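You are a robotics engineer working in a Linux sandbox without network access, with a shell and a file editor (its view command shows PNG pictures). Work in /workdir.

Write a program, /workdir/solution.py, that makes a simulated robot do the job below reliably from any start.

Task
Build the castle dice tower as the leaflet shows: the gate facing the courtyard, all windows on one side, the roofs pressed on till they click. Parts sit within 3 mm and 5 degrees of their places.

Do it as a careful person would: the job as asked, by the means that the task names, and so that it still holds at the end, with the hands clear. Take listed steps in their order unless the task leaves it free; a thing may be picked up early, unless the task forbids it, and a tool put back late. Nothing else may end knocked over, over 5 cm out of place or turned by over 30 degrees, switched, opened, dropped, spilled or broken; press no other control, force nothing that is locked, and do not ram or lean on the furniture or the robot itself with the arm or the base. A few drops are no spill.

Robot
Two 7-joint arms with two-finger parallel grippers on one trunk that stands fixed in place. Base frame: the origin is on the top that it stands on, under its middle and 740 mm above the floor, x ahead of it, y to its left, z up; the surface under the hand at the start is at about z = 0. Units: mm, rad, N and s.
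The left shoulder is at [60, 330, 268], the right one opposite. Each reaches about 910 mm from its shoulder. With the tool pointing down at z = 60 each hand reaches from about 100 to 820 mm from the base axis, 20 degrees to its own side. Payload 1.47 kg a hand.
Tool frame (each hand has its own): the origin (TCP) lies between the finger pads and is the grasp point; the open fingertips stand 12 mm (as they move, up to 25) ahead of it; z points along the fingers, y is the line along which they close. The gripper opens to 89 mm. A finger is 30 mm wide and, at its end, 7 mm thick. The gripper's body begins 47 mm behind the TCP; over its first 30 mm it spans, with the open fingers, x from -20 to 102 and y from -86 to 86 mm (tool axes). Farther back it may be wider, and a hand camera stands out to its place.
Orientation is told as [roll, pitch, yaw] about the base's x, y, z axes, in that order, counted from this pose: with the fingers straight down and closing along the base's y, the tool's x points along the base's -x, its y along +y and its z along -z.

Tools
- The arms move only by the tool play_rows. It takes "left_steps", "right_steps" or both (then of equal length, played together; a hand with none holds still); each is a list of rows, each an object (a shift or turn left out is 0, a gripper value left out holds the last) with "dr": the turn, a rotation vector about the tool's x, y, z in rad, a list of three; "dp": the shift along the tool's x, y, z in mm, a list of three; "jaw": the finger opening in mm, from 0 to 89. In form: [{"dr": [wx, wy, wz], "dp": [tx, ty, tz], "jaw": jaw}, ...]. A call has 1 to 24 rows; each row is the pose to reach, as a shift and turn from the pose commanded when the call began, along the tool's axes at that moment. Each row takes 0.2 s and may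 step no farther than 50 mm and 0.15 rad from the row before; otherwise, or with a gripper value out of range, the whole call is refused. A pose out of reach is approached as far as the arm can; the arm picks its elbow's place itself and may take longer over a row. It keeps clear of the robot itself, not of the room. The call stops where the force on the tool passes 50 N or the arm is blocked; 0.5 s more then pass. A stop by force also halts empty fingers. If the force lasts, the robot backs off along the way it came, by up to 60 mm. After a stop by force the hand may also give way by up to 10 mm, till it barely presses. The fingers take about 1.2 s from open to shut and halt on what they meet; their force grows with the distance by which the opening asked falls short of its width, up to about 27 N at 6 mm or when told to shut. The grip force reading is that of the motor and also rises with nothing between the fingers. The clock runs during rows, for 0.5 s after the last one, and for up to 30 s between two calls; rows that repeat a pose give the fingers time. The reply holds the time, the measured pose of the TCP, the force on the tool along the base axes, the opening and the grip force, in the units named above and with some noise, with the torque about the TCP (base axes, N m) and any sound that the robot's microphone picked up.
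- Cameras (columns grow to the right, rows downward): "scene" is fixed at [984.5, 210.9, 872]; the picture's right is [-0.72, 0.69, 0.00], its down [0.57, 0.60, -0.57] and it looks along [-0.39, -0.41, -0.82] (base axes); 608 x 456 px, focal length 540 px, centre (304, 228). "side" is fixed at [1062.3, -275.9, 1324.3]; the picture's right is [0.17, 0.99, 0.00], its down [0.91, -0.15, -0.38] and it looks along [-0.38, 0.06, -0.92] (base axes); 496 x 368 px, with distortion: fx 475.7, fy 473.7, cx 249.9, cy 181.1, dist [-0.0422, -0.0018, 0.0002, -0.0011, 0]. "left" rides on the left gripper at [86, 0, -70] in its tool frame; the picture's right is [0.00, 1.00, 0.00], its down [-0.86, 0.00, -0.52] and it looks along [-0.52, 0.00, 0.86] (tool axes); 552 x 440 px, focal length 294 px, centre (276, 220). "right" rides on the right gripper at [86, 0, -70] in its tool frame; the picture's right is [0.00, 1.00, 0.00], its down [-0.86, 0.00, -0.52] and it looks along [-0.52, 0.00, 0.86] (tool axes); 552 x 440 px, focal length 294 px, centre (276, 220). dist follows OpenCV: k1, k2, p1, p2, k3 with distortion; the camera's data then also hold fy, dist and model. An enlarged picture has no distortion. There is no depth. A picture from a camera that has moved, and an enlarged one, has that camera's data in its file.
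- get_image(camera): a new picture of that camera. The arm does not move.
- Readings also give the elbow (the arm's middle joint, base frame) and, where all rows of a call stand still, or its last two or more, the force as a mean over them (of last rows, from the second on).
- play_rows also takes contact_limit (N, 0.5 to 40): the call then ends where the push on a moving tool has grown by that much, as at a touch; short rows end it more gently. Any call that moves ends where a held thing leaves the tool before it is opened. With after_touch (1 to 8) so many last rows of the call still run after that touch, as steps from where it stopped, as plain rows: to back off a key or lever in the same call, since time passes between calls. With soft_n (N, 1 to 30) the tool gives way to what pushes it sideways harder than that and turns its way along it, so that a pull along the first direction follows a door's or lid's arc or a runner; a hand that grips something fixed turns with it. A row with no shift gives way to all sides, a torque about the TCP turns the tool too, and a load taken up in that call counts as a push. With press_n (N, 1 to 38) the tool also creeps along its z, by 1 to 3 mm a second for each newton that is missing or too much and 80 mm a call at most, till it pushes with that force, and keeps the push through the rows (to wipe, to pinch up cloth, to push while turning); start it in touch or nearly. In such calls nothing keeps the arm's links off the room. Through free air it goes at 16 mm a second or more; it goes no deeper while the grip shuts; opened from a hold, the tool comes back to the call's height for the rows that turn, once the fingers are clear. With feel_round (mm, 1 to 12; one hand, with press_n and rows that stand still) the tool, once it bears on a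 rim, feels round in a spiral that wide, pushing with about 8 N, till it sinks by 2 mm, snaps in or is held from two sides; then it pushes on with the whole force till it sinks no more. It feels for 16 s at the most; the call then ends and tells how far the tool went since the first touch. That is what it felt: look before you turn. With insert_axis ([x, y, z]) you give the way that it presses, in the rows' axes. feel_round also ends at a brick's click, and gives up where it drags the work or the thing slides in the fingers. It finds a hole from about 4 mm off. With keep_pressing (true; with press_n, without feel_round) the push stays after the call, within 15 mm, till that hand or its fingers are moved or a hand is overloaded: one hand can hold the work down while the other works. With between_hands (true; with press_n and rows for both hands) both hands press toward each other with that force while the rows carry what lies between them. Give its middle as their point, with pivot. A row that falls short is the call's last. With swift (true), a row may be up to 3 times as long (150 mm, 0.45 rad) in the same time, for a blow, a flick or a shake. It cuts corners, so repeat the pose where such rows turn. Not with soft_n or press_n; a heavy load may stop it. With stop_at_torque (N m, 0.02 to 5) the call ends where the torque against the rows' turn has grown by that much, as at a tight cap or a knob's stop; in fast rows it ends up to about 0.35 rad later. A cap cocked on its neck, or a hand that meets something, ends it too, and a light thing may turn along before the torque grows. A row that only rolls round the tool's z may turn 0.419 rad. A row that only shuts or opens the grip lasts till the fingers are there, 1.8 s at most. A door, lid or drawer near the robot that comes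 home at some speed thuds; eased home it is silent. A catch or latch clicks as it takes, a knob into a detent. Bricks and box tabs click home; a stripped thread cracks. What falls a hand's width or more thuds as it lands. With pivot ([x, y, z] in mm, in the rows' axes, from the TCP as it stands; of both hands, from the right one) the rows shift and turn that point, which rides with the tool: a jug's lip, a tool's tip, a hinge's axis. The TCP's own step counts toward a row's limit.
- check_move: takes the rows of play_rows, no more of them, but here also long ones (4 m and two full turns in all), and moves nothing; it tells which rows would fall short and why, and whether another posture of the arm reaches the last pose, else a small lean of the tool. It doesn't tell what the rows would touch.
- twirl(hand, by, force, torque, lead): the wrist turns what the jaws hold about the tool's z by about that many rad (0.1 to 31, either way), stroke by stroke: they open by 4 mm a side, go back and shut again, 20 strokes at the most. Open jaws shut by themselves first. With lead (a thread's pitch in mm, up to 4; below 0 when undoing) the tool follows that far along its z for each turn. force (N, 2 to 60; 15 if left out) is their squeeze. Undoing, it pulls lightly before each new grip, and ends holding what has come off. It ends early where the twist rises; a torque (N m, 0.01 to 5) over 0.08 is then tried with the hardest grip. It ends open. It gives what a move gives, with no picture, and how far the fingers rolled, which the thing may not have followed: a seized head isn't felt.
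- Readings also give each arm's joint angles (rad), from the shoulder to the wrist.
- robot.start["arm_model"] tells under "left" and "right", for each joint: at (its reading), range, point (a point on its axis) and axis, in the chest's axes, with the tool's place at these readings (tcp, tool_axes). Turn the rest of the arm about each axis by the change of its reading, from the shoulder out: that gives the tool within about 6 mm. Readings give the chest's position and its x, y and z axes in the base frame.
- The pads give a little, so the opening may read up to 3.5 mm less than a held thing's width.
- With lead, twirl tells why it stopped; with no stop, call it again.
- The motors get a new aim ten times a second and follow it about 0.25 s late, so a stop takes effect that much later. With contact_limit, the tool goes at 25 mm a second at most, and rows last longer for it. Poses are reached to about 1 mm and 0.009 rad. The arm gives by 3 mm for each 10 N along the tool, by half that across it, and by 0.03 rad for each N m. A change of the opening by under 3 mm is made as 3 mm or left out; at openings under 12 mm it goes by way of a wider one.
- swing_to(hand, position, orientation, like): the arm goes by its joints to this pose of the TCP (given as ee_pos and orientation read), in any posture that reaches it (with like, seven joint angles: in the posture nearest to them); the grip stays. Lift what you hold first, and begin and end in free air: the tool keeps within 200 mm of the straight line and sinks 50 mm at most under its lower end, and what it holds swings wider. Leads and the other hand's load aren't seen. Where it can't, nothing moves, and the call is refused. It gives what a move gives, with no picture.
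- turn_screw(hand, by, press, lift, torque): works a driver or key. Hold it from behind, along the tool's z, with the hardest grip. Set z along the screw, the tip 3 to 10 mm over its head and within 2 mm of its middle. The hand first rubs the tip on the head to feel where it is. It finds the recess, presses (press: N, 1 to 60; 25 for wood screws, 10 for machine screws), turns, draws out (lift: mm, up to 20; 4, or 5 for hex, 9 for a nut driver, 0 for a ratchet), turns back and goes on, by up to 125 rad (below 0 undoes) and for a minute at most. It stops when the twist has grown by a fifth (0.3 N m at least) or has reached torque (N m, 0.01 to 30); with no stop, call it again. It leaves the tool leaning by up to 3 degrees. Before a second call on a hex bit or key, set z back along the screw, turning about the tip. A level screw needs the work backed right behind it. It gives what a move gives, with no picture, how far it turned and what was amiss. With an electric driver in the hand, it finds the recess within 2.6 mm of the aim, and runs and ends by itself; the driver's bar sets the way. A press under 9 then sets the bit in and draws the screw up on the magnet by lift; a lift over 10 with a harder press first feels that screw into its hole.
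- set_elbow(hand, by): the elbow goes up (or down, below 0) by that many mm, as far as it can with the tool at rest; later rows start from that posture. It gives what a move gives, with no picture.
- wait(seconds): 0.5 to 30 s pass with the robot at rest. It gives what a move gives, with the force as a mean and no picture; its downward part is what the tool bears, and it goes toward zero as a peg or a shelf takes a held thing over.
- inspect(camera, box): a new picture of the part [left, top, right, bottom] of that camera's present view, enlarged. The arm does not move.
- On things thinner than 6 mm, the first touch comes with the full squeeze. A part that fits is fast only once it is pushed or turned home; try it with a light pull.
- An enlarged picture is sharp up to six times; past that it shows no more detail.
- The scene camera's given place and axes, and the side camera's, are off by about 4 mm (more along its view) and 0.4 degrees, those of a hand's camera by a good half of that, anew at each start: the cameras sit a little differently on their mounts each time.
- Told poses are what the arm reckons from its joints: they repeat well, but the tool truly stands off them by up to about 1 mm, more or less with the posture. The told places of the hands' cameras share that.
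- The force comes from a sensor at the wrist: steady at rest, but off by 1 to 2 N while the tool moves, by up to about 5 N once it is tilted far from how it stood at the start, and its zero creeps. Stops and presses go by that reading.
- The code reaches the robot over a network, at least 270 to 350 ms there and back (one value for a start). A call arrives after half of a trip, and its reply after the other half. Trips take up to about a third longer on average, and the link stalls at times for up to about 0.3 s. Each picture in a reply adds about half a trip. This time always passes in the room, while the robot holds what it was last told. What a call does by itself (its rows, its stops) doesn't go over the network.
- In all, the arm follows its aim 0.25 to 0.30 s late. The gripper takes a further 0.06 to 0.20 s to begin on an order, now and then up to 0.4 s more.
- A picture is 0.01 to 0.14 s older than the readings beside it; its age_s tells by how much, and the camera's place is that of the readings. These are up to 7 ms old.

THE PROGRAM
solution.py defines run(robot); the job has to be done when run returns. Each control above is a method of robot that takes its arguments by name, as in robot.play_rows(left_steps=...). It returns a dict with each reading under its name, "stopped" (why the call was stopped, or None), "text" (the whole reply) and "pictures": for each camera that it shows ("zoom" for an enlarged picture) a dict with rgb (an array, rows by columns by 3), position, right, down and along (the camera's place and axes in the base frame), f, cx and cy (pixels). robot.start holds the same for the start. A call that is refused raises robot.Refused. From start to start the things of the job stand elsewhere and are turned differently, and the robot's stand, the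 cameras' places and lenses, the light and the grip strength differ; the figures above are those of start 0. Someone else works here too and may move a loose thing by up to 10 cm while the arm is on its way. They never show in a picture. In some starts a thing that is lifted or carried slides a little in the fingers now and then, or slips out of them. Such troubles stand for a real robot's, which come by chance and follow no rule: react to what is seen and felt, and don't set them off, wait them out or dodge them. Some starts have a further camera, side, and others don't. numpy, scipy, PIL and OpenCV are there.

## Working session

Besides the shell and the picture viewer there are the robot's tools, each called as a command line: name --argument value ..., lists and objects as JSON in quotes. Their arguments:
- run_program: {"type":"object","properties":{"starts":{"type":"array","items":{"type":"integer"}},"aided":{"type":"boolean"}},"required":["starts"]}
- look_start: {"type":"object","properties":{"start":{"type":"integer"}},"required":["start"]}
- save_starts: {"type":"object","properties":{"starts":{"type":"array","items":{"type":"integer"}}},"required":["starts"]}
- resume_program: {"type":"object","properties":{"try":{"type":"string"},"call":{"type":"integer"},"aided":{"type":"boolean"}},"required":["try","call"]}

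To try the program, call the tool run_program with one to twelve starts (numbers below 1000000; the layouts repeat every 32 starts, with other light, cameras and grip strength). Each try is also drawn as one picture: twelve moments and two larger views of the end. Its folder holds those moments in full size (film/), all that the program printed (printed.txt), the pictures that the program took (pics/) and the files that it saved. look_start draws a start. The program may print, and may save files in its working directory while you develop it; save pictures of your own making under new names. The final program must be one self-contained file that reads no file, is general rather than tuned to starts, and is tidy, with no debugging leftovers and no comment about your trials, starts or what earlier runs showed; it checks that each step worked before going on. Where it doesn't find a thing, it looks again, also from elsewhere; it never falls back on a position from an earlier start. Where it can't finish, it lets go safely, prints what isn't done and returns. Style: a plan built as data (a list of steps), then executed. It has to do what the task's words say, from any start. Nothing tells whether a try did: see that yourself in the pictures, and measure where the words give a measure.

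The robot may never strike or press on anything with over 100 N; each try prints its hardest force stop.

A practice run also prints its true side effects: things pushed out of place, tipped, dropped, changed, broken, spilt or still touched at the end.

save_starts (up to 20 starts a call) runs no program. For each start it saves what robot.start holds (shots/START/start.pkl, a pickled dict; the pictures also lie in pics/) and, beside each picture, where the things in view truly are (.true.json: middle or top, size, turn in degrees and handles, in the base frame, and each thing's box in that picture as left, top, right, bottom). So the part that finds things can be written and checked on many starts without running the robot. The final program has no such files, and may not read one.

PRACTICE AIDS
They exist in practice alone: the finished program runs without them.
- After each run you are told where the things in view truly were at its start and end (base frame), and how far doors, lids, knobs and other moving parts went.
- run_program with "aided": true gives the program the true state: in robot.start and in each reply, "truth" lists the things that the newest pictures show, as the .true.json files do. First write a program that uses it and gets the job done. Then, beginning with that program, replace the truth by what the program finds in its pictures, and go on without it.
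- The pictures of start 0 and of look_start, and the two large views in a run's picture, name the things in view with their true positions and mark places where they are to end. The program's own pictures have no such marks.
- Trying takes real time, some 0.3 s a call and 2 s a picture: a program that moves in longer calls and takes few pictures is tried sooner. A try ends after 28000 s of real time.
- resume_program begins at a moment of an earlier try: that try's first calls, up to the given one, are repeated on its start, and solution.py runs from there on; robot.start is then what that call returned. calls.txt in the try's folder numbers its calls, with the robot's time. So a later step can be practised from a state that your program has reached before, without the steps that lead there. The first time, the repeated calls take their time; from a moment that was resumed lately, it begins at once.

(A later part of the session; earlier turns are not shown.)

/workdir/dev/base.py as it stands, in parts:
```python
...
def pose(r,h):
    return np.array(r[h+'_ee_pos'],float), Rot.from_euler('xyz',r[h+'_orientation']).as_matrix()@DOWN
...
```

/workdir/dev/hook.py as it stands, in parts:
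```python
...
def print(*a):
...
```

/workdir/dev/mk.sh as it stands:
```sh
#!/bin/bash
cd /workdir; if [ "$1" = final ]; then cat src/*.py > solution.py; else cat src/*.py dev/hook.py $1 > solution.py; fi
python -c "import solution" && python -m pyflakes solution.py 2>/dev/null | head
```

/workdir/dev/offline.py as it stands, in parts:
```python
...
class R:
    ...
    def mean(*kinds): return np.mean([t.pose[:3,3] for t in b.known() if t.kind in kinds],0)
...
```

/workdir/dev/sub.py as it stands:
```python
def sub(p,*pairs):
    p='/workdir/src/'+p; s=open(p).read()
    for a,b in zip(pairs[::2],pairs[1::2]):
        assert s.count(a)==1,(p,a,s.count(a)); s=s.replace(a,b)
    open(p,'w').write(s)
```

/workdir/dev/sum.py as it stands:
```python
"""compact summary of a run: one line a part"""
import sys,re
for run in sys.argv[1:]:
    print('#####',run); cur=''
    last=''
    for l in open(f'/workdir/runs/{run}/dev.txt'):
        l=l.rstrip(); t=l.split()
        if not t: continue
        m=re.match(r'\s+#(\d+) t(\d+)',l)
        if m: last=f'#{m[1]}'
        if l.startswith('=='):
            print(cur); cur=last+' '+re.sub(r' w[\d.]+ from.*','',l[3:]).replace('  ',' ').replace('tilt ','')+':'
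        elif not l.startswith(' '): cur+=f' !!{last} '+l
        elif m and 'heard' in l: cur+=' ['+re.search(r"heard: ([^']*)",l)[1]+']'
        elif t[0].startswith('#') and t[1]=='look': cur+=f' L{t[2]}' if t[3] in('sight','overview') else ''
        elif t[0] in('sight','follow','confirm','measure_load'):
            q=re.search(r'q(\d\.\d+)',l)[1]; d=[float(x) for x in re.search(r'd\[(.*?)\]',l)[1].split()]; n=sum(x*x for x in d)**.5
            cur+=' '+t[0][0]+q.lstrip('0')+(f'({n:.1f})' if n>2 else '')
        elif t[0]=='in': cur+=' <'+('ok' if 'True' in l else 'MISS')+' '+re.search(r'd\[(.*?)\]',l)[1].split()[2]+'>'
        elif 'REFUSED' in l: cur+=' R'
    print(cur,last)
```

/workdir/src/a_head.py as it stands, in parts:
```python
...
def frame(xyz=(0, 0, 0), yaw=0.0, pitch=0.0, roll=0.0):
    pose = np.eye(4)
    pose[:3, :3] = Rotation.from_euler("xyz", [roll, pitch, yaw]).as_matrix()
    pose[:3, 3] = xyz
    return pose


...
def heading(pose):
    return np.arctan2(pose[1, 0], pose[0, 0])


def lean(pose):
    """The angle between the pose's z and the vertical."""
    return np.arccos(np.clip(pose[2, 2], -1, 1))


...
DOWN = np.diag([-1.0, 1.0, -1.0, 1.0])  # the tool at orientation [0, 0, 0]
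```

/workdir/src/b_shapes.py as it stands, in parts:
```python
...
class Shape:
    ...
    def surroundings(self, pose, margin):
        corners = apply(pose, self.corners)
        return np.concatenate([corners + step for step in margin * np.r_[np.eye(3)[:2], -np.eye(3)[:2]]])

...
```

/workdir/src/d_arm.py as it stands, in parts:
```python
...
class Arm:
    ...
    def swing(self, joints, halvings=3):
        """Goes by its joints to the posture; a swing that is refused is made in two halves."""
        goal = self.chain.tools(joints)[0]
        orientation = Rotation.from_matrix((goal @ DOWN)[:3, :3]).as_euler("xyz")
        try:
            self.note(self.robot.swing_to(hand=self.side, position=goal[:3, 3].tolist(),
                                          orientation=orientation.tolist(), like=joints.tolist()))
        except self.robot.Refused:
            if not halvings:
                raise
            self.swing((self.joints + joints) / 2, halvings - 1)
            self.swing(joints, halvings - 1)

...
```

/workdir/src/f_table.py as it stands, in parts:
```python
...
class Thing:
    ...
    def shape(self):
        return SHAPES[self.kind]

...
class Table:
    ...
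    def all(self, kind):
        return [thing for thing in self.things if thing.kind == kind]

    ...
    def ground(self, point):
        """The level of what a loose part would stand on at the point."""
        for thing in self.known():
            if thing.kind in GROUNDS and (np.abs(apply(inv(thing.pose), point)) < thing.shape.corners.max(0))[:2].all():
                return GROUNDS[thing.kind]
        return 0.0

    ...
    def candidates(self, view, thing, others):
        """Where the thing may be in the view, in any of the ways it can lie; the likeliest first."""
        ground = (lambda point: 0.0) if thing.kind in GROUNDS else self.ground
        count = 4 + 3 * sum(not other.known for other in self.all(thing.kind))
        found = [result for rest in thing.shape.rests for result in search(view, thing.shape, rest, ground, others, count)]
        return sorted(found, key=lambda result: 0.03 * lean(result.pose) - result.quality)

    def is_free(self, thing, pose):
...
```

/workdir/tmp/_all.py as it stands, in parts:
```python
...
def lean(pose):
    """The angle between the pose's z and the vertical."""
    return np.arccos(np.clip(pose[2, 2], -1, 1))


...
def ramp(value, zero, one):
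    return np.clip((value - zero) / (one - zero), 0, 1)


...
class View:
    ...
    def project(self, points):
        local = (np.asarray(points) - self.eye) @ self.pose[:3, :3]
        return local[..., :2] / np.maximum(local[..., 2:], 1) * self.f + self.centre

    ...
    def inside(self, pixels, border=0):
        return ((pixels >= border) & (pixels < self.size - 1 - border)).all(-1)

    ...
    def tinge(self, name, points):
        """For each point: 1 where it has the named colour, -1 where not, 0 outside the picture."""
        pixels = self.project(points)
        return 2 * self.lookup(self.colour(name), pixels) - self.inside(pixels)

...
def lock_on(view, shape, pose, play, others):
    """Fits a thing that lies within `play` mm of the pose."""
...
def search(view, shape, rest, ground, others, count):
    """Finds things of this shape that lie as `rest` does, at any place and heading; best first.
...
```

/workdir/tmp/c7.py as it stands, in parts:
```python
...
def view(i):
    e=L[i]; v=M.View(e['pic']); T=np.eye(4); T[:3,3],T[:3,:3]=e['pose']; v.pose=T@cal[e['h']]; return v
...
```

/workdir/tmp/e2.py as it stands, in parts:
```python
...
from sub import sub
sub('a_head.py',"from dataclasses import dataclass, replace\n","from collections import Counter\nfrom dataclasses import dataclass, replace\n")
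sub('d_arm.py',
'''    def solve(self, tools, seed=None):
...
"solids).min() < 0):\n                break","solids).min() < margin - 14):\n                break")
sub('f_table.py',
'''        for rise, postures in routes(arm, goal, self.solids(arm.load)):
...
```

```bash
cd /workdir && export OMP_NUM_THREADS=1 && python dev/sum.py 023_start49 023_start51 023_start36 023_start57 | cut -c1-420; cat tmp/s1.py; cat dev/show.py | head -40
```

```text
##### 023_start49
import sys; sys.path.insert(0,'dev')
from offline import *
def pic(run,n):
    f=glob.glob(f'/workdir/runs/{run}/pics/{n:03d}_*.png')[0]; d=json.load(open(f[:-3]+'json')); d['rgb']=cv2.imread(f)[...,::-1]; return d
b=builder(17); v=View(pic('023_start49',115))
t=b.all('short rampart')[0]; true=t.pose; t.known=False
others=b.solids()
for r in b.candidates(v,t,others): print(r.quality.round(2),r.pose[:3,3],lean(r.pose).round(1),b.is_free(t,r.pose))
r=lock_on(v,t.shape,true,4,others); print('true',r.quality,r.pose[:3,3],colour_share(v,t.shape,r.pose))
im=np.hstack([draw(v,[(t.shape,r.pose,others)]),np.dstack([255*v.colour('tan')]*3).astype('u1')]); cv2.imwrite('tmp/a.png',cv2.resize(im,None,fx=1.6,fy=1.6))
"""show.py run i j k ... : overlays of logged looks"""
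import sys; sys.path.insert(0,'/workdir/dev')
from load import *; from views import *
M=load('abcd')
L=pickle.load(open(f'/workdir/runs/{sys.argv[1]}/log.pkl','rb')); ims=[]
raw='raw' in sys.argv
for i in [int(a) for a in sys.argv[2:] if a!='raw']:
    e=L[i]; v=view_of(M,e); items=[]
    for who,k,p0,p1,q in e['fits']:
        if k not in M.SHAPES or raw: continue
        oth=[(M.SHAPES[kk],p) for kk,p,_,_ in e['things'] if not (kk==k and M.apart(p,p0)<15)]+[(M.fingers_shape(round(e['opening'])),e['tool'])]
        items.append((M.SHAPES[k],p1,oth,(0,255,0) if q>.62 else (0,0,255)))
    im=draw(v,items); cv2.putText(im,f"{i} {e['who']} "+' '.join(f'{f[4]:.2f}' for f in e['fits'][:6]),(4,16),0,.5,(255,255,0),1); ims.append(im)
sheet(ims,3 if len(ims)!=4 else 2,'/workdir/tmp/a.png')Traceback (most recent call last):
  File "/workdir/dev/sum.py", line 6, in <module>
    for l in open(f'/workdir/runs/{run}/dev.txt'):
             ~~~~^^^^^^^^^^^^^^^^^^^^^^^^^^^^^^^^
FileNotFoundError: [Errno 2] No such file or directory: '/workdir/runs/023_start49/dev.txt'
```

```bash
cd /workdir && export OMP_NUM_THREADS=1 && ls runs/023_start49 runs/023_start49/pics | tail -30; cat runs/023_start49/printed.txt | tail; python dev/sum.py 023_start51 023_start36 023_start57 | cut -c1-420
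```

```text
203_zoom.json
203_zoom.png
207_zoom.json
207_zoom.png
208_zoom.json
208_zoom.png
209_zoom.json
209_zoom.png
210_zoom.json
210_zoom.png
213_zoom.json
213_zoom.png
214_zoom.json
214_zoom.png
215_zoom.json
215_zoom.png
217_zoom.json
217_zoom.png
220_zoom.json
220_zoom.png
221_zoom.json
221_zoom.png
224_zoom.json
224_zoom.png
225_zoom.json
225_zoom.png
226_zoom.json
226_zoom.png
230_zoom.json
230_zoom.png
fetch: the short rampart slipped out of the fingers
fetch: no hand reaches it with its fingertips
fetch: no hand reaches it with its fingertips
fetch: no hand reaches it with its fingertips
fetch: no hand reaches it with its fingertips
fetch: no hand reaches it with its fingertips
##### 023_start51
 L0 L2 L4
#15 pillar right c0.3 0>0: L10 s.86 m.76 f1.00 <ok -5.97> f.93 c.83
#43 pillar right c0.0 0>0: L13 s.77 m.79 f.99 <ok -6.69> f.91 c.78
#63 short rampart right c0.3 7>8: !!#66 fetch: the right arm finds no clear way f1.00
#68 short rampart right c0.3 7>8: L17 s.92 m.48 f.98 <ok -6.96> f.97 c.83
#90 long rampart right c0.0 0>0: L20 s.96 m.80 f.98 <ok -6.45> f.96 c.98
#111 long rampart right c0.3 0>0: L23 s.95 m.80 f.88 <ok -6.> f.86 c.96
#132 gatehouse right c0.0 0>0: L26 s1.00
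#135 gatehouse right c0.0 0>0: L27 s1.00 m.84 f1.00 <ok -6.22> f.93 c.88
#155 beige storey right c0.3 7>8: L30 s.99 m.58(2.0) f.94 <ok -6.34> f.96 c.96
#174 purple storey right c0.0 0>0: L33 s1.00 m.87 f1.00 <ok -6.42> f.90 c.98
#194 crown right c0.0 0>0: L36 s.94 m.86 f1.00 <ok -6.67> f.92 c.91
#213 roof right c4.2 20>98: L39 s.88(3.0) m.79 f.88 m.74 f.89 <ok -5.2> f.93 c.94
#238 roof left c4.0 34>82: L43 s.88(4.3) m.76 f.86 m.84 f.93 <MISS -0.18> m.84 f.92 <MISS -0.56> m.83 f.91 <MISS 0.74> m.85 f.92 <ok -4.09> f.91 c.90
#284 roof right c1.1 7>7: !!#287 fetch: the right arm finds no clear way f.91
#289 roof right c1.2 7>7: !!#292 fetch: the right arm finds no clear way f.92
#293 roof right c1.3 7>7: !!#296 fetch: the right arm finds no clear way f.92
#297 roof right c1.3 15>15: L53 s.93(2.4) m.82 f.88(2.4) m.82 f.81 <MISS -0.52> m.83 f.81 <MISS -0.73> m.82 f.83 <MISS -0.83> m.82 f.84 <ok -4.11> f.93 c.94
#340 roof right c0.2 0>0: L60 s.90 m.77 f.81 m.78 f.89 <ok -4.15> f.85 c.94 [snap] [snap] [snap] [snap]
#395 red pennant RELAY right c0.0 3>0: !!#395 fetch: the right arm finds no clear way f.80
#398 red pennant RELAY right c0.1 3>0: L65 s.73(2.5) m.69 f.83 m.82 f.83 <MISS 0.46> m.58 f.82 <MISS 0.26> m.64 f.82 <MISS 0.17> m.70 f.83 <MISS 0.06> m.68 f.83 <MISS 0.07> m.50 f.83 <ok -13.8> f.79 c.76(2.6)
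#453 red pennant left c0.3 0>0: L74 s.69(2.6) s.73(8.8)
#459 red pennant left c0.0 8>0: L75 s.79(4.1) m.70 f.23(4.0) L77 m.72 f.26(2.2) L79 m.76 f.23(2.1) L81 !!#493 fetch: the pillar does not show under the red pennant m.60 f.89 !!#501 check: a pillar has left its seat L85
#505 pillar NO WAY: !!#517 fetch: no grip suited the pillar where it lay f.96 L91
#522 pillar RELAY left c3.1 50>38: L92 s.82 R m.59(2.6)
#542 pillar NO WAY: !!#548 fetch: no grip suited the pillar where it lay f.95 L95
#553 pillar RELAY right c3.6 13>75: L96 s.84 m.73(2.4)
#574 pillar NO WAY: !!#580 fetch: no grip suited the pillar where it lay f.90 L99
#585 pillar NO WAY: !!#593 fetch: no grip suited the pillar where it lay f.89 L101
#598 pillar NO WAY: !!#605 fetch: no grip suited the pillar where it lay f.89 L103
#610 pillar RELAY right c2.5 28>60: L104 s.87 R m.47(2.2)
#629 pillar NO WAY: !!#635 fetch: no grip suited the pillar where it lay f.87 L107
#640 pillar NO WAY: !!#648 fetch: no grip suited the pillar where it lay f.88 L109
#653 pillar NO WAY: !!#661 fetch: no grip suited the pillar where it lay f.89 !!#666 Not done: fetch pillar, fetch red pennant, fetch yellow pennant #666
##### 023_start36
 L0 L2 L5
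#16 pillar right c0.3 1>0: L14 s.80 m.33 f.93 <ok -6.67> f.93 c.75
#46 pillar right c0.0 0>0: L17 s.85 m.83 f.96 <ok -6.81> f.98 c.72
#65 short rampart RELAY left c0.3 0>0: L20 s.97 m.70
#85 short rampart right c0.3 0>0: L22 s.87 m.72 f.96 <ok -6.34> f.91 c.88
#105 long rampart right c0.3 8>7: L25 s.94 m.81 f.99 <ok -6.02> f.95 c.89
#127 long rampart left c1.0 15>15: L28 s.96 !!#137 fetch: the long rampart slipped out of the fingers f.96 L30
#143 long rampart NO WAY: !!#154 fetch: no grip suited the long rampart where it lay f.97 L35 L40 L41 L42
#174 long rampart HAND left c0.3 11>90:
#174 long rampart HAND right c0.3 0>0: L44 s.59(2.7)
#179 long rampart HAND left c0.3 0>90:
#179 long rampart HAND right c0.3 0>0: L45 s.83 m.67 !!#199 fetch: the fingers did not get hold of the long rampart m.57 f.94 L49
#214 long rampart NO WAY: !!#225 fetch: no grip suited the long rampart where it lay f.95 L53
#230 long rampart HAND left c0.5 12>90:
#230 long rampart HAND right c0.0 0>0: L56 s.75(2.8) !!#242 fetch: the fingers did not get hold of the long rampart f.94 L58
#247 long rampart HAND left c0.5 12>90:
#247 long rampart HAND right c0.0 0>0: L61 s.73(3.0) m.78 m.71 f.97 <ok -6.48> f.94 c.88
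#284 gatehouse right c0.7 7>7: L65 s.96 m.85 f1.00 <ok -6.12> f.96 c.87
#306 beige storey right c0.4 0>0: L68 s.88 m.33 f.99 <ok -6.08> f.92 c.98
#327 purple storey right c0.7 7>7: L71 s.96 m.36 f.99 <ok -5.99> f.96 c.93
#348 crown right c0.1 0>0: L74 s.82 m.76 f.95 <ok -6.51> f.89 c.83
#368 roof right c3.8 20>97: L77 s.91(4.8) m.69 f.85 m.67 f.89 <ok -4.55> f.82 c.92
#395 roof left c3.6 42>75: L81 s.93 R m.78 f.80 m.82 f.83 <MISS 0.88> m.83 f.86 <ok -3.93> f.78 c.92
#425 roof right c0.3 0>0: L86 s.83(2.4) m.57 f.82 m.67 f.83 <ok -4.48> f.88 c.70
#451 roof right c0.7 7>8: L90 s.81 m.68 f.86 m.68 f.84 <ok -4.84> f.81 c.69 [snap] [snap] [snap] [snap]
#502 red pennant right c0.0 3>0: L94 s.80(3.1) m.58 f.76 m.63 f.73 <ok -13.53> f.72 c.67
#523 yellow pennant right c0.0 3>0: L98 s.82(3.6) m.63(3.0) f.77 m.57 f.77 <MISS -2.51> m.48 f.78 <ok -15.26> f.71 c.72 f.85 !!#562 The castle is built. #562
##### 023_start57
 L0 L2 L5
#15 pillar right c0.3 0>0: L16 s.91 m.65 f.97 <ok -6.3> f.92 c.76
#47 pillar right c0.0 0>0: L19 s.90 m.73 f.94 <ok -6.05> f.94 c.78
#65 short rampart right c0.1 0>0: L22 s.92 m.67 f.99 <ok -5.53> f.98 c.90
#86 long rampart right c0.0 0>0: L25 s.94 m.76 f.99 <ok -6.03> f.96 c.92
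#107 long rampart right c0.0 0>0: L28 s.94 m.49 f.96 <ok -6.59> f.98 c.97
#127 gatehouse right c0.0 0>0: L31 s.95
#130 gatehouse right c0.1 0>0: L32 s1.00 m.86 f.90 <ok -5.95> f.87 c.92
#150 beige storey right c0.4 0>0: L35 s1.00 m.37 f.97 <ok -6.35> f.95 c.99
#169 purple storey right c0.1 0>0: L38 s.98(2.5) m.79 f.99 <ok -6.1> f.97 c.98
#188 crown right c0.1 0>0: L41 s.00 !!#191 fetch: the crown is not where it was f.89 L43
#198 crown right c0.1 0>0: L45 s.91 m.30 f1.00 <ok -6.74> f.96 c.87
#219 roof right c3.5 42>75: L48 s.83 m.76 f.82 m.76 f.88 <ok -4.47> f.71 c.93
#242 roof right c3.3 49>68: L52 s.93 m.93 f.74(2.0) m.87 f.79 <ok -4.59> f.75 c.85
#265 roof right c1.1 8>8: !!#265 fetch: the right arm finds no clear way f.91
#270 roof right c1.3 8>7: !!#273 fetch: the right arm finds no clear way f.93
#274 roof right c1.3 8>7: !!#277 fetch: the right arm finds no clear way f.93
#278 roof right c1.3 8>8: !!#281 fetch: the right arm finds no clear way f.92
#282 roof right c2.1 8>8: !!#285 fetch: the right arm finds no clear way f.92
#286 roof right c2.3 8>7: !!#289 fetch: the right arm finds no clear way f.91
#290 roof right c2.3 8>7: !!#293 fetch: the right arm finds no clear way f.90
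#294 roof right c2.3 8>8: !!#297 fetch: the right arm finds no clear way f.90 !!#301 Not done: fetch roof, press roof, fetch red pennant, fetch yellow pennant #301
```

```bash
cd /workdir && export OMP_NUM_THREADS=1 && cat > tmp/e.py <<'E'
import sys; sys.path.insert(0,'/workdir/dev')
from sub import sub
sub('f_table.py','''        count = 4 + 3 * sum(not other.known for other in self.all(thing.kind))
        found = [result for rest in thing.shape.rests for result in search(view, thing.shape, rest, ground, others, count)]
        return sorted(found, key=lambda result: 0.03 * lean(result.pose) - result.quality)
''','''        shape, missing = thing.shape, [other for other in self.all(thing.kind) if not other.known]
        found = [result for rest in shape.rests for result in search(view, shape, rest, ground, others, 5 + 3 * len(missing))]
        found += [lock_on(view, shape, other.berth, 4, others) for other in missing
                  if other.berth is not None and view.inside(view.project(other.berth[:3, 3]))]
        for result in found:
            if not ground(result.pose[:3, 3]):
                mat = view.tinge("mat", shape.surroundings(result.pose, 30) * (1, 1, 0)).mean()
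                result.quality *= 1 - 0.4 * ramp(mat, -0.4, -0.8)
        return sorted(found, key=lambda result: 0.03 * lean(result.pose) - result.quality)
''')
E
cp -r src tmp/src_024pre; python tmp/e.py && dev/mk.sh && sed -i 's/,colour_share(v,t.shape,r.pose)//' tmp/s1.py && python tmp/s1.py
```

```text
0.84 [649.16 172.09   3.97] 0.0 True
0.84 [649.16 172.1    3.97] 0.0 True
0.63 [652.48  60.53   3.97] 0.0 False
0.6 [654.02  52.01   4.03] 0.0 True
0.49 [653.82  42.9    4.  ] 0.0 False
0.43 [742.44 -29.01   2.45] 1.6 True
0.38 [741.55   2.98   0.02] 0.0 True
0.35 [741.59  25.58  -0.03] 0.0 True
0.34 [740.04 -12.39   0.01] 0.0 True
0.36 [742.44 -26.69   2.46] 1.6 True
0.31 [742.69  16.05   2.35] 1.6 True
0.3 [742.63  -3.42   2.44] 1.6 True
0.23 [739.09 -26.67   0.  ] 0.0 True
0.27 [632.53  99.49   6.4 ] 1.6 False
0.25 [742.78  65.46   2.32] 1.6 True
0.25 [614.17  74.41   6.43] 1.6 False
0.22 [617.44  39.97   6.43] 1.6 False
true 0.8350538537589611 [649.16 172.1    3.97]
```

View /workdir/tmp/a.png

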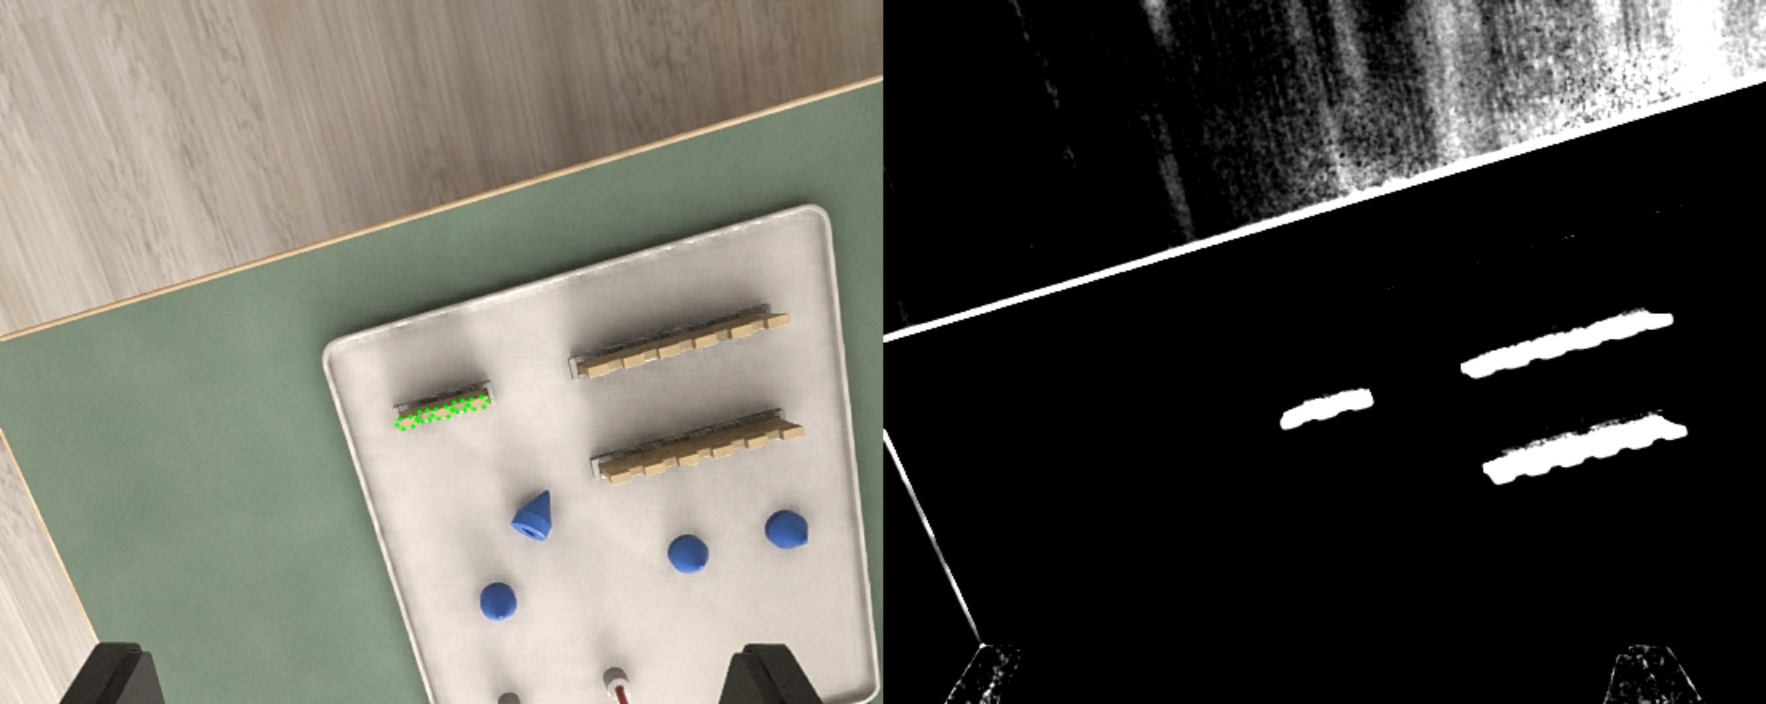

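```bash
cd /workdir && export OMP_NUM_THREADS=1 && cat > tmp/e.py <<'E'
import sys; sys.path.insert(0,'/workdir/dev')
from sub import sub
sub('f_table.py','''        for result in found:
            if not ground(result.pose[:3, 3]):
                mat = view.tinge("mat", shape.surroundings(result.pose, 30) * (1, 1, 0)).mean()
                result.quality *= 1 - 0.4 * ramp(mat, -0.4, -0.8)
''','')
sub('d_arm.py','''        orientation = Rotation.from_matrix((goal @ DOWN)[:3, :3]).as_euler("xyz")
''','''        orientation = roll_pitch_yaw(goal @ DOWN)
''')
sub('a_head.py','''def lean(pose):''','''def roll_pitch_yaw(pose):
    yaw = heading(pose)
    rest = frame(yaw=-yaw) @ pose
    return np.array([np.arctan2(-rest[1, 2], rest[1, 1]), np.arctan2(-rest[2, 0], rest[0, 0]), yaw])


def lean(pose):''')
E
python tmp/e.py && dev/mk.sh && python - <<'E'
import numpy as np, solution as s
from scipy.spatial.transform import Rotation as R
for k in range(2000):
    e=np.random.uniform(-3,3,3); 
    if k%3==0: e[1]=np.pi/2*np.sign(e[1])
    p=s.frame((0,0,0),e[2],e[1],e[0]); r=s.roll_pitch_yaw(p); q=s.frame((0,0,0),*r[::-1])
    assert abs(p-q).max()<1e-6
print('ok')
E
```

```text
ok
```

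run_program --starts '[49,51,57,60,46,33,65,68]'

```text
start 49: the program ran to its end; ended at 1438 s after 788 calls; force stops 0; side effects: dt flag red on the floor; picture: runs/024_start49/film.png
truly, at the start (base frame, mm): castle courtyard middle [569.0, -191.0, 7.0], turned -22.0 degrees; grey gatehouse middle [499.0, -437.0, 34.0], turned 85.0 degrees; beige storey middle [608.0, -567.0, 28.0], turned 85.0 degrees; purple storey middle [619.0, -448.0, 28.0], turned 85.0 degrees; battlement crown middle [488.0, -557.0, 24.0], turned 85.0 degrees; long rampart middle [650.0, 50.0, 21.0], turned 90.0 degrees; long rampart middle [595.0, 50.0, 21.0], turned 90.0 degrees; short rampart middle [650.0, 170.0, 21.0], turned 180.0 degrees; corner pillar middle [465.0, 0.0, 26.0], turned 90.0 degrees; red pennant middle [465.0, 125.0, 30.0], turned 90.0 degrees; corner pillar middle [465.0, 55.0, 26.0], turned 90.0 degrees; yellow pennant middle [465.0, 190.0, 30.0], turned 90.0 degrees; blue turret roof middle [533.0, 5.0, 17.0], turned 90.0 degrees; blue turret roof middle [533.0, 60.0, 17.0], turned 90.0 degrees; blue turret roof middle [579.0, 134.0, 11.0], turned -39.0 degrees; blue turret roof middle [533.0, 170.0, 17.0], turned 90.0 degrees
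truly, at the end (base frame, mm): castle courtyard middle [569.0, -191.0, 7.0], turned -22.0 degrees; grey gatehouse middle [510.0, -167.0, 38.0], turned -22.0 degrees; beige storey middle [511.0, -167.0, 86.0], turned -22.0 degrees; purple storey middle [511.0, -167.0, 128.0], turned -22.0 degrees; battlement crown middle [511.0, -167.0, 166.0], turned -22.0 degrees; long rampart middle [601.0, -165.0, 25.0], turned 158.0 degrees; long rampart middle [574.0, -232.0, 25.0], turned -22.0 degrees; short rampart middle [645.0, -221.0, 25.0], turned -22.0 degrees; corner pillar middle [658.0, -188.0, 30.0], turned 68.0 degrees; red pennant middle [979.0, -96.0, -738.0], turned -114.0 degrees; corner pillar middle [631.0, -255.0, 30.0], turned 68.0 degrees; yellow pennant middle [463.0, 190.0, 29.0], turned 90.0 degrees; blue turret roof middle [539.0, -155.0, 193.0], turned -127.0 degrees; blue turret roof middle [523.0, -196.0, 193.0], turned 9.0 degrees; blue turret roof middle [499.0, -139.0, 193.0], turned 98.0 degrees; blue turret roof middle [482.0, -179.0, 193.0], turned 84.0 degrees
fetch: the gatehouse slipped out of the fingers
fetch: the purple storey is not where it was
fetch: the red pennant does not sit right
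fetch: the red pennant cannot be found
fetch: the red pennant cannot be found
fetch: the red pennant cannot be found
fetch: the red pennant cannot be found
fetch: the red pennant cannot be found
fetch: the red pennant cannot be found
fetch: the red pennant cannot be found
Not done: fetch red pennant, turn red pennant, fetch yellow pennant, turn yellow pennant
peak MB 466 cpu 168

start 51: the program ran to its end; ended at 1413 s after 716 calls; force stops 0; side effects: dt flag red is still touched; dicetower leaflet is still touched; picture: runs/024_start51/film.png
truly, at the start (base frame, mm): castle courtyard middle [470.0, 9.0, 7.0], turned -135.0 degrees; grey gatehouse middle [554.0, -223.0, 34.0], turned 136.0 degrees; beige storey middle [723.0, -220.0, 28.0], turned 136.0 degrees; purple storey middle [637.0, -137.0, 28.0], turned 136.0 degrees; battlement crown middle [640.0, -307.0, 24.0], turned 136.0 degrees; long rampart middle [354.0, 212.0, 21.0], turned 135.0 degrees; long rampart middle [315.0, 173.0, 21.0], turned 135.0 degrees; short rampart middle [269.0, 297.0, 21.0], turned -135.0 degrees; corner pillar middle [258.0, 46.0, 26.0], turned 135.0 degrees; red pennant middle [169.0, 135.0, 30.0], turned 135.0 degrees; corner pillar middle [219.0, 85.0, 26.0], turned 135.0 degrees; yellow pennant middle [123.0, 181.0, 30.0], turned 135.0 degrees; blue turret roof middle [303.0, 98.0, 17.0], turned 135.0 degrees; blue turret roof middle [292.0, 152.0, 11.0], turned 146.0 degrees; blue turret roof middle [248.0, 171.0, 11.0], turned -118.0 degrees; blue turret roof middle [186.0, 214.0, 17.0], turned 135.0 degrees
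truly, at the end (base frame, mm): castle courtyard middle [470.0, 9.0, 7.0], turned -135.0 degrees; grey gatehouse middle [515.0, 54.0, 38.0], turned -135.0 degrees; beige storey middle [516.0, 54.0, 86.0], turned -135.0 degrees; purple storey middle [516.0, 55.0, 128.0], turned -135.0 degrees; battlement crown middle [516.0, 55.0, 166.0], turned 45.0 degrees; long rampart middle [482.0, -30.0, 25.0], turned -135.0 degrees; long rampart middle [319.0, 192.0, 11.0], turned 128.0 degrees; short rampart middle [413.0, -48.0, 25.0], turned -135.0 degrees; corner pillar middle [439.0, -74.0, 30.0], turned -45.0 degrees; red pennant middle [329.0, -500.0, 310.0], turned -2.0 degrees; corner pillar middle [388.0, -23.0, 30.0], turned -45.0 degrees; yellow pennant middle [122.0, 179.0, 29.0], turned 135.0 degrees; blue turret roof middle [485.0, 55.0, 193.0], turned 17.0 degrees; blue turret roof middle [516.0, 24.0, 193.0], turned -74.0 degrees; blue turret roof middle [516.0, 86.0, 193.0], turned 108.0 degrees; blue turret roof middle [547.0, 55.0, 193.0], turned -90.0 degrees
fetch: the long rampart slipped out of the fingers
fetch: the fingers did not get hold of the red pennant
fetch: the red pennant does not go into its place
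let_go: the right arm finds no clear way
fetch: no hand reaches it with its fingertips
let_go: the right arm finds no clear way
fetch: the red pennant is not where it was
let_go: the right arm finds no clear way
fetch: the red pennant cannot be found
let_go: the right arm finds no clear way
fetch: no grip suited the red pennant where it lay
let_go: the right arm finds no clear way
fetch: the red pennant is not where it was
let_go: the right arm finds no clear way
fetch: no grip suited the red pennant where it lay
let_go: the right arm finds no clear way
Not done: fetch red pennant, turn red pennant, fetch yellow pennant, turn yellow pennant, check castle
peak MB 674 cpu 322

start 57: the program ran to its end; ended at 991 s after 495 calls; force stops 0; side effects: none; picture: runs/024_start57/film.png
truly, at the start (base frame, mm): castle courtyard middle [472.0, 5.0, 7.0], turned 5.0 degrees; grey gatehouse middle [586.0, -239.0, 34.0], turned 133.0 degrees; beige storey middle [755.0, -244.0, 28.0], turned 133.0 degrees; purple storey middle [672.0, -156.0, 28.0], turned 134.0 degrees; battlement crown middle [668.0, -326.0, 24.0], turned 134.0 degrees; long rampart middle [357.0, 215.0, 21.0], turned 133.0 degrees; long rampart middle [316.0, 178.0, 21.0], turned 133.0 degrees; short rampart middle [276.0, 304.0, 21.0], turned -137.0 degrees; corner pillar middle [254.0, 53.0, 26.0], turned 133.0 degrees; red pennant middle [169.0, 146.0, 30.0], turned 132.0 degrees; corner pillar middle [217.0, 94.0, 26.0], turned 133.0 degrees; yellow pennant middle [125.0, 194.0, 30.0], turned 132.0 degrees; blue turret roof middle [301.0, 103.0, 17.0], turned 133.0 degrees; blue turret roof middle [225.0, 170.0, 11.0], turned 2.0 degrees; blue turret roof middle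 [265.0, 225.0, 11.0], turned -36.0 degrees; blue turret roof middle [189.0, 224.0, 17.0], turned 133.0 degrees
truly, at the end (base frame, mm): castle courtyard middle [472.0, 5.0, 7.0], turned 5.0 degrees; grey gatehouse middle [409.0, 0.0, 38.0], turned 5.0 degrees; beige storey middle [409.0, 0.0, 86.0], turned 5.0 degrees; purple storey middle [409.0, 0.0, 128.0], turned 5.0 degrees; battlement crown middle [409.0, 0.0, 166.0], turned -175.0 degrees; long rampart middle [488.0, 43.0, 25.0], turned 5.0 degrees; long rampart middle [494.0, -29.0, 25.0], turned 5.0 degrees; short rampart middle [553.0, 12.0, 25.0], turned -175.0 degrees; corner pillar middle [556.0, -24.0, 30.0], turned 95.0 degrees; red pennant middle [566.0, -23.0, 64.0], turned 5.0 degrees; corner pillar middle [550.0, 48.0, 30.0], turned 95.0 degrees; yellow pennant middle [560.0, 49.0, 64.0], turned 6.0 degrees; blue turret roof middle [385.0, 20.0, 193.0], turned 170.0 degrees; blue turret roof middle [433.0, -20.0, 193.0], turned -19.0 degrees; blue turret roof middle [429.0, 24.0, 193.0], turned 69.0 degrees; blue turret roof middle [389.0, -24.0, 193.0], turned 140.0 degrees
The castle is built.
peak MB 990 cpu 129

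start 60: the program ran to its end; ended at 987 s after 502 calls; force stops 0; side effects: none; picture: runs/024_start60/film.png
truly, at the start (base frame, mm): castle courtyard middle [463.0, -55.0, 7.0], turned -143.0 degrees; grey gatehouse middle [554.0, -224.0, 34.0], turned 136.0 degrees; beige storey middle [724.0, -220.0, 28.0], turned 136.0 degrees; purple storey middle [637.0, -137.0, 28.0], turned 136.0 degrees; battlement crown middle [641.0, -307.0, 24.0], turned 136.0 degrees; long rampart middle [354.0, 212.0, 21.0], turned 135.0 degrees; long rampart middle [315.0, 173.0, 21.0], turned 135.0 degrees; short rampart middle [269.0, 297.0, 21.0], turned -135.0 degrees; corner pillar middle [258.0, 46.0, 26.0], turned 135.0 degrees; red pennant middle [169.0, 135.0, 30.0], turned 135.0 degrees; corner pillar middle [219.0, 85.0, 26.0], turned 135.0 degrees; yellow pennant middle [123.0, 181.0, 30.0], turned 135.0 degrees; blue turret roof middle [303.0, 98.0, 17.0], turned 135.0 degrees; blue turret roof middle [251.0, 115.0, 11.0], turned -45.0 degrees; blue turret roof middle [253.0, 240.0, 11.0], turned 46.0 degrees; blue turret roof middle [186.0, 214.0, 17.0], turned 135.0 degrees
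truly, at the end (base frame, mm): castle courtyard middle [462.0, -55.0, 7.0], turned -143.0 degrees; grey gatehouse middle [514.0, -17.0, 38.0], turned -143.0 degrees; beige storey middle [514.0, -17.0, 86.0], turned -143.0 degrees; purple storey middle [514.0, -17.0, 128.0], turned -143.0 degrees; battlement crown middle [514.0, -17.0, 166.0], turned 37.0 degrees; long rampart middle [426.0, -37.0, 25.0], turned 37.0 degrees; long rampart middle [469.0, -95.0, 25.0], turned 37.0 degrees; short rampart middle [397.0, -103.0, 25.0], turned -143.0 degrees; corner pillar middle [376.0, -74.0, 30.0], turned 127.0 degrees; red pennant middle [368.0, -81.0, 64.0], turned -143.0 degrees; corner pillar middle [419.0, -132.0, 30.0], turned -53.0 degrees; yellow pennant middle [411.0, -138.0, 64.0], turned -145.0 degrees; blue turret roof middle [545.0, -22.0, 193.0], turned 110.0 degrees; blue turret roof middle [519.0, 14.0, 193.0], turned 98.0 degrees; blue turret roof middle [510.0, -48.0, 193.0], turned -116.0 degrees; blue turret roof middle [483.0, -13.0, 193.0], turned 172.0 degrees
fetch: the roof is not where it was
The castle is built.
peak MB 558 cpu 151

start 46: the program ran to its end; ended at 859 s after 434 calls; force stops 0; side effects: none; picture: runs/024_start46/film.png
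truly, at the start (base frame, mm): castle courtyard middle [444.0, -90.0, 7.0], turned 51.0 degrees; grey gatehouse middle [565.0, -225.0, 34.0], turned 135.0 degrees; beige storey middle [735.0, -224.0, 28.0], turned 135.0 degrees; purple storey middle [650.0, -140.0, 28.0], turned 135.0 degrees; battlement crown middle [650.0, -309.0, 24.0], turned 135.0 degrees; long rampart middle [354.0, 212.0, 21.0], turned 135.0 degrees; long rampart middle [315.0, 173.0, 21.0], turned 135.0 degrees; short rampart middle [269.0, 297.0, 21.0], turned -135.0 degrees; corner pillar middle [258.0, 46.0, 26.0], turned 135.0 degrees; red pennant middle [169.0, 135.0, 30.0], turned 135.0 degrees; corner pillar middle [219.0, 85.0, 26.0], turned 135.0 degrees; yellow pennant middle [123.0, 181.0, 30.0], turned 135.0 degrees; blue turret roof middle [303.0, 98.0, 17.0], turned 135.0 degrees; blue turret roof middle [285.0, 156.0, 11.0], turned -45.0 degrees; blue turret roof middle [221.0, 145.0, 11.0], turned -153.0 degrees; blue turret roof middle [186.0, 214.0, 17.0], turned 135.0 degrees
truly, at the end (base frame, mm): castle courtyard middle [444.0, -89.0, 7.0], turned 51.0 degrees; grey gatehouse middle [404.0, -139.0, 38.0], turned 51.0 degrees; beige storey middle [404.0, -139.0, 86.0], turned 51.0 degrees; purple storey middle [405.0, -138.0, 128.0], turned 51.0 degrees; battlement crown middle [404.0, -138.0, 166.0], turned -129.0 degrees; long rampart middle [485.0, -97.0, 25.0], turned -129.0 degrees; long rampart middle [429.0, -51.0, 25.0], turned 51.0 degrees; short rampart middle [496.0, -27.0, 25.0], turned -129.0 degrees; corner pillar middle [468.0, -3.0, 30.0], turned -39.0 degrees; red pennant middle [530.0, -41.0, 64.0], turned 52.0 degrees; corner pillar middle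 [523.0, -49.0, 30.0], turned 141.0 degrees; yellow pennant middle [475.0, 5.0, 64.0], turned 50.0 degrees; blue turret roof middle [435.0, -135.0, 193.0], turned 141.0 degrees; blue turret roof middle [373.0, -141.0, 193.0], turned 68.0 degrees; blue turret roof middle [401.0, -107.0, 193.0], turned 95.0 degrees; blue turret roof middle [408.0, -169.0, 193.0], turned 109.0 degrees
The castle is built.
peak MB 994 cpu 107

start 33: the program ran to its end; ended at 871 s after 434 calls; force stops 0; side effects: none; picture: runs/024_start33/film.png
truly, at the start (base frame, mm): castle courtyard middle [461.0, -43.0, 7.0], turned 71.0 degrees; grey gatehouse middle [591.0, -241.0, 34.0], turned 131.0 degrees; beige storey middle [760.0, -254.0, 28.0], turned 131.0 degrees; purple storey middle [682.0, -163.0, 28.0], turned 131.0 degrees; battlement crown middle [669.0, -332.0, 24.0], turned 131.0 degrees; long rampart middle [354.0, 206.0, 21.0], turned 130.0 degrees; long rampart middle [312.0, 170.0, 21.0], turned 130.0 degrees; short rampart middle [277.0, 298.0, 21.0], turned -140.0 degrees; corner pillar middle [245.0, 48.0, 26.0], turned 130.0 degrees; red pennant middle [164.0, 144.0, 30.0], turned 130.0 degrees; corner pillar middle [210.0, 90.0, 26.0], turned 130.0 degrees; yellow pennant middle [122.0, 194.0, 30.0], turned 130.0 degrees; blue turret roof middle [294.0, 96.0, 17.0], turned 130.0 degrees; blue turret roof middle [259.0, 138.0, 17.0], turned 130.0 degrees; blue turret roof middle [206.0, 173.0, 11.0], turned 69.0 degrees; blue turret roof middle [188.0, 222.0, 17.0], turned 130.0 degrees
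truly, at the end (base frame, mm): castle courtyard middle [461.0, -43.0, 7.0], turned 71.0 degrees; grey gatehouse middle [441.0, -103.0, 38.0], turned 71.0 degrees; beige storey middle [441.0, -103.0, 86.0], turned 71.0 degrees; purple storey middle [440.0, -103.0, 128.0], turned 71.0 degrees; battlement crown middle [440.0, -103.0, 166.0], turned 71.0 degrees; long rampart middle [501.0, -36.0, 25.0], turned 71.0 degrees; long rampart middle [433.0, -13.0, 25.0], turned -109.0 degrees; short rampart middle [487.0, 34.0, 25.0], turned -109.0 degrees; corner pillar middle [522.0, 22.0, 30.0], turned 71.0 degrees; red pennant middle [526.0, 32.0, 64.0], turned 71.0 degrees; corner pillar middle [454.0, 45.0, 30.0], turned 71.0 degrees; yellow pennant middle [457.0, 55.0, 64.0], turned 72.0 degrees; blue turret roof middle [468.0, -89.0, 193.0], turned 40.0 degrees; blue turret roof middle [427.0, -75.0, 193.0], turned -66.0 degrees; blue turret roof middle [454.0, -131.0, 193.0], turned -81.0 degrees; blue turret roof middle [412.0, -116.0, 193.0], turned 100.0 degrees
The castle is built.
peak MB 650 cpu 111

start 65: the program ran to its end; ended at 933 s after 479 calls; force stops 0; side effects: none; picture: runs/024_start65/film.png
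truly, at the start (base frame, mm): castle courtyard middle [461.0, -43.0, 7.0], turned 71.0 degrees; grey gatehouse middle [591.0, -241.0, 34.0], turned 131.0 degrees; beige storey middle [760.0, -254.0, 28.0], turned 131.0 degrees; purple storey middle [682.0, -163.0, 28.0], turned 131.0 degrees; battlement crown middle [669.0, -332.0, 24.0], turned 131.0 degrees; long rampart middle [354.0, 206.0, 21.0], turned 130.0 degrees; long rampart middle [312.0, 171.0, 21.0], turned 130.0 degrees; short rampart middle [277.0, 298.0, 21.0], turned -140.0 degrees; corner pillar middle [245.0, 48.0, 26.0], turned 130.0 degrees; red pennant middle [164.0, 144.0, 30.0], turned 130.0 degrees; corner pillar middle [210.0, 90.0, 26.0], turned 130.0 degrees; yellow pennant middle [122.0, 194.0, 30.0], turned 130.0 degrees; blue turret roof middle [294.0, 96.0, 17.0], turned 130.0 degrees; blue turret roof middle [258.0, 138.0, 17.0], turned 130.0 degrees; blue turret roof middle [206.0, 173.0, 11.0], turned 69.0 degrees; blue turret roof middle [187.0, 222.0, 17.0], turned 130.0 degrees
truly, at the end (base frame, mm): castle courtyard middle [462.0, -43.0, 7.0], turned 71.0 degrees; grey gatehouse middle [441.0, -103.0, 38.0], turned 70.0 degrees; beige storey middle [441.0, -103.0, 86.0], turned 70.0 degrees; purple storey middle [441.0, -103.0, 128.0], turned 70.0 degrees; battlement crown middle [441.0, -103.0, 166.0], turned 160.0 degrees; long rampart middle [434.0, -13.0, 25.0], turned -109.0 degrees; long rampart middle [502.0, -37.0, 25.0], turned -109.0 degrees; short rampart middle [488.0, 34.0, 25.0], turned -109.0 degrees; corner pillar middle [522.0, 22.0, 30.0], turned 71.0 degrees; red pennant middle [525.0, 32.0, 64.0], turned 71.0 degrees; corner pillar middle [455.0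, 45.0, 30.0], turned 71.0 degrees; yellow pennant middle [458.0, 55.0, 64.0], turned 71.0 degrees; blue turret roof middle [469.0, -90.0, 193.0], turned 86.0 degrees; blue turret roof middle [412.0, -116.0, 193.0], turned 159.0 degrees; blue turret roof middle [428.0, -75.0, 193.0], turned 99.0 degrees; blue turret roof middle [454.0, -131.0, 193.0], turned 143.0 degrees
fetch: the fingers did not get hold of the gatehouse
The castle is built.
peak MB 547 cpu 103

start 68: the program ran to its end; ended at 869 s after 416 calls; force stops 0; side effects: none; picture: runs/024_start68/film.png
truly, at the start (base frame, mm): castle courtyard middle [587.0, -203.0, 7.0], turned -86.0 degrees; grey gatehouse middle [485.0, -433.0, 34.0], turned 90.0 degrees; beige storey middle [606.0, -552.0, 28.0], turned 90.0 degrees; purple storey middle [605.0, -432.0, 28.0], turned 90.0 degrees; battlement crown middle [486.0, -553.0, 24.0], turned 90.0 degrees; long rampart middle [650.0, 50.0, 21.0], turned 90.0 degrees; long rampart middle [595.0, 50.0, 21.0], turned 90.0 degrees; short rampart middle [650.0, 170.0, 21.0], turned 180.0 degrees; corner pillar middle [465.0, 0.0, 26.0], turned 90.0 degrees; red pennant middle [465.0, 125.0, 30.0], turned 90.0 degrees; corner pillar middle [465.0, 55.0, 26.0], turned 90.0 degrees; yellow pennant middle [465.0, 190.0, 30.0], turned 90.0 degrees; blue turret roof middle [533.0, 5.0, 17.0], turned 90.0 degrees; blue turret roof middle [529.0, 68.0, 11.0], turned -70.0 degrees; blue turret roof middle [604.0, 137.0, 11.0], turned 90.0 degrees; blue turret roof middle [533.0, 170.0, 17.0], turned 90.0 degrees
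truly, at the end (base frame, mm): castle courtyard middle [587.0, -203.0, 7.0], turned -86.0 degrees; grey gatehouse middle [582.0, -140.0, 38.0], turned -86.0 degrees; beige storey middle [582.0, -140.0, 86.0], turned -86.0 degrees; purple storey middle [583.0, -139.0, 128.0], turned -86.0 degrees; battlement crown middle [582.0, -140.0, 166.0], turned 94.0 degrees; long rampart middle [553.0, -225.0, 25.0], turned 94.0 degrees; long rampart middle [624.0, -220.0, 25.0], turned -86.0 degrees; short rampart middle [593.0, -284.0, 25.0], turned 94.0 degrees; corner pillar middle [629.0, -281.0, 30.0], turned -86.0 degrees; red pennant middle [558.0, -297.0, 64.0], turned -87.0 degrees; corner pillar middle [557.0, -287.0, 30.0], turned -86.0 degrees; yellow pennant middle [630.0, -292.0, 64.0], turned -87.0 degrees; blue turret roof middle [606.0, -160.0, 193.0], turned 169.0 degrees; blue turret roof middle [562.0, -163.0, 193.0], turned -116.0 degrees; blue turret roof middle [559.0, -119.0, 193.0], turned 156.0 degrees; blue turret roof middle [603.0, -116.0, 193.0], turned -8.0 degrees
The castle is built.
peak MB 707 cpu 109
```

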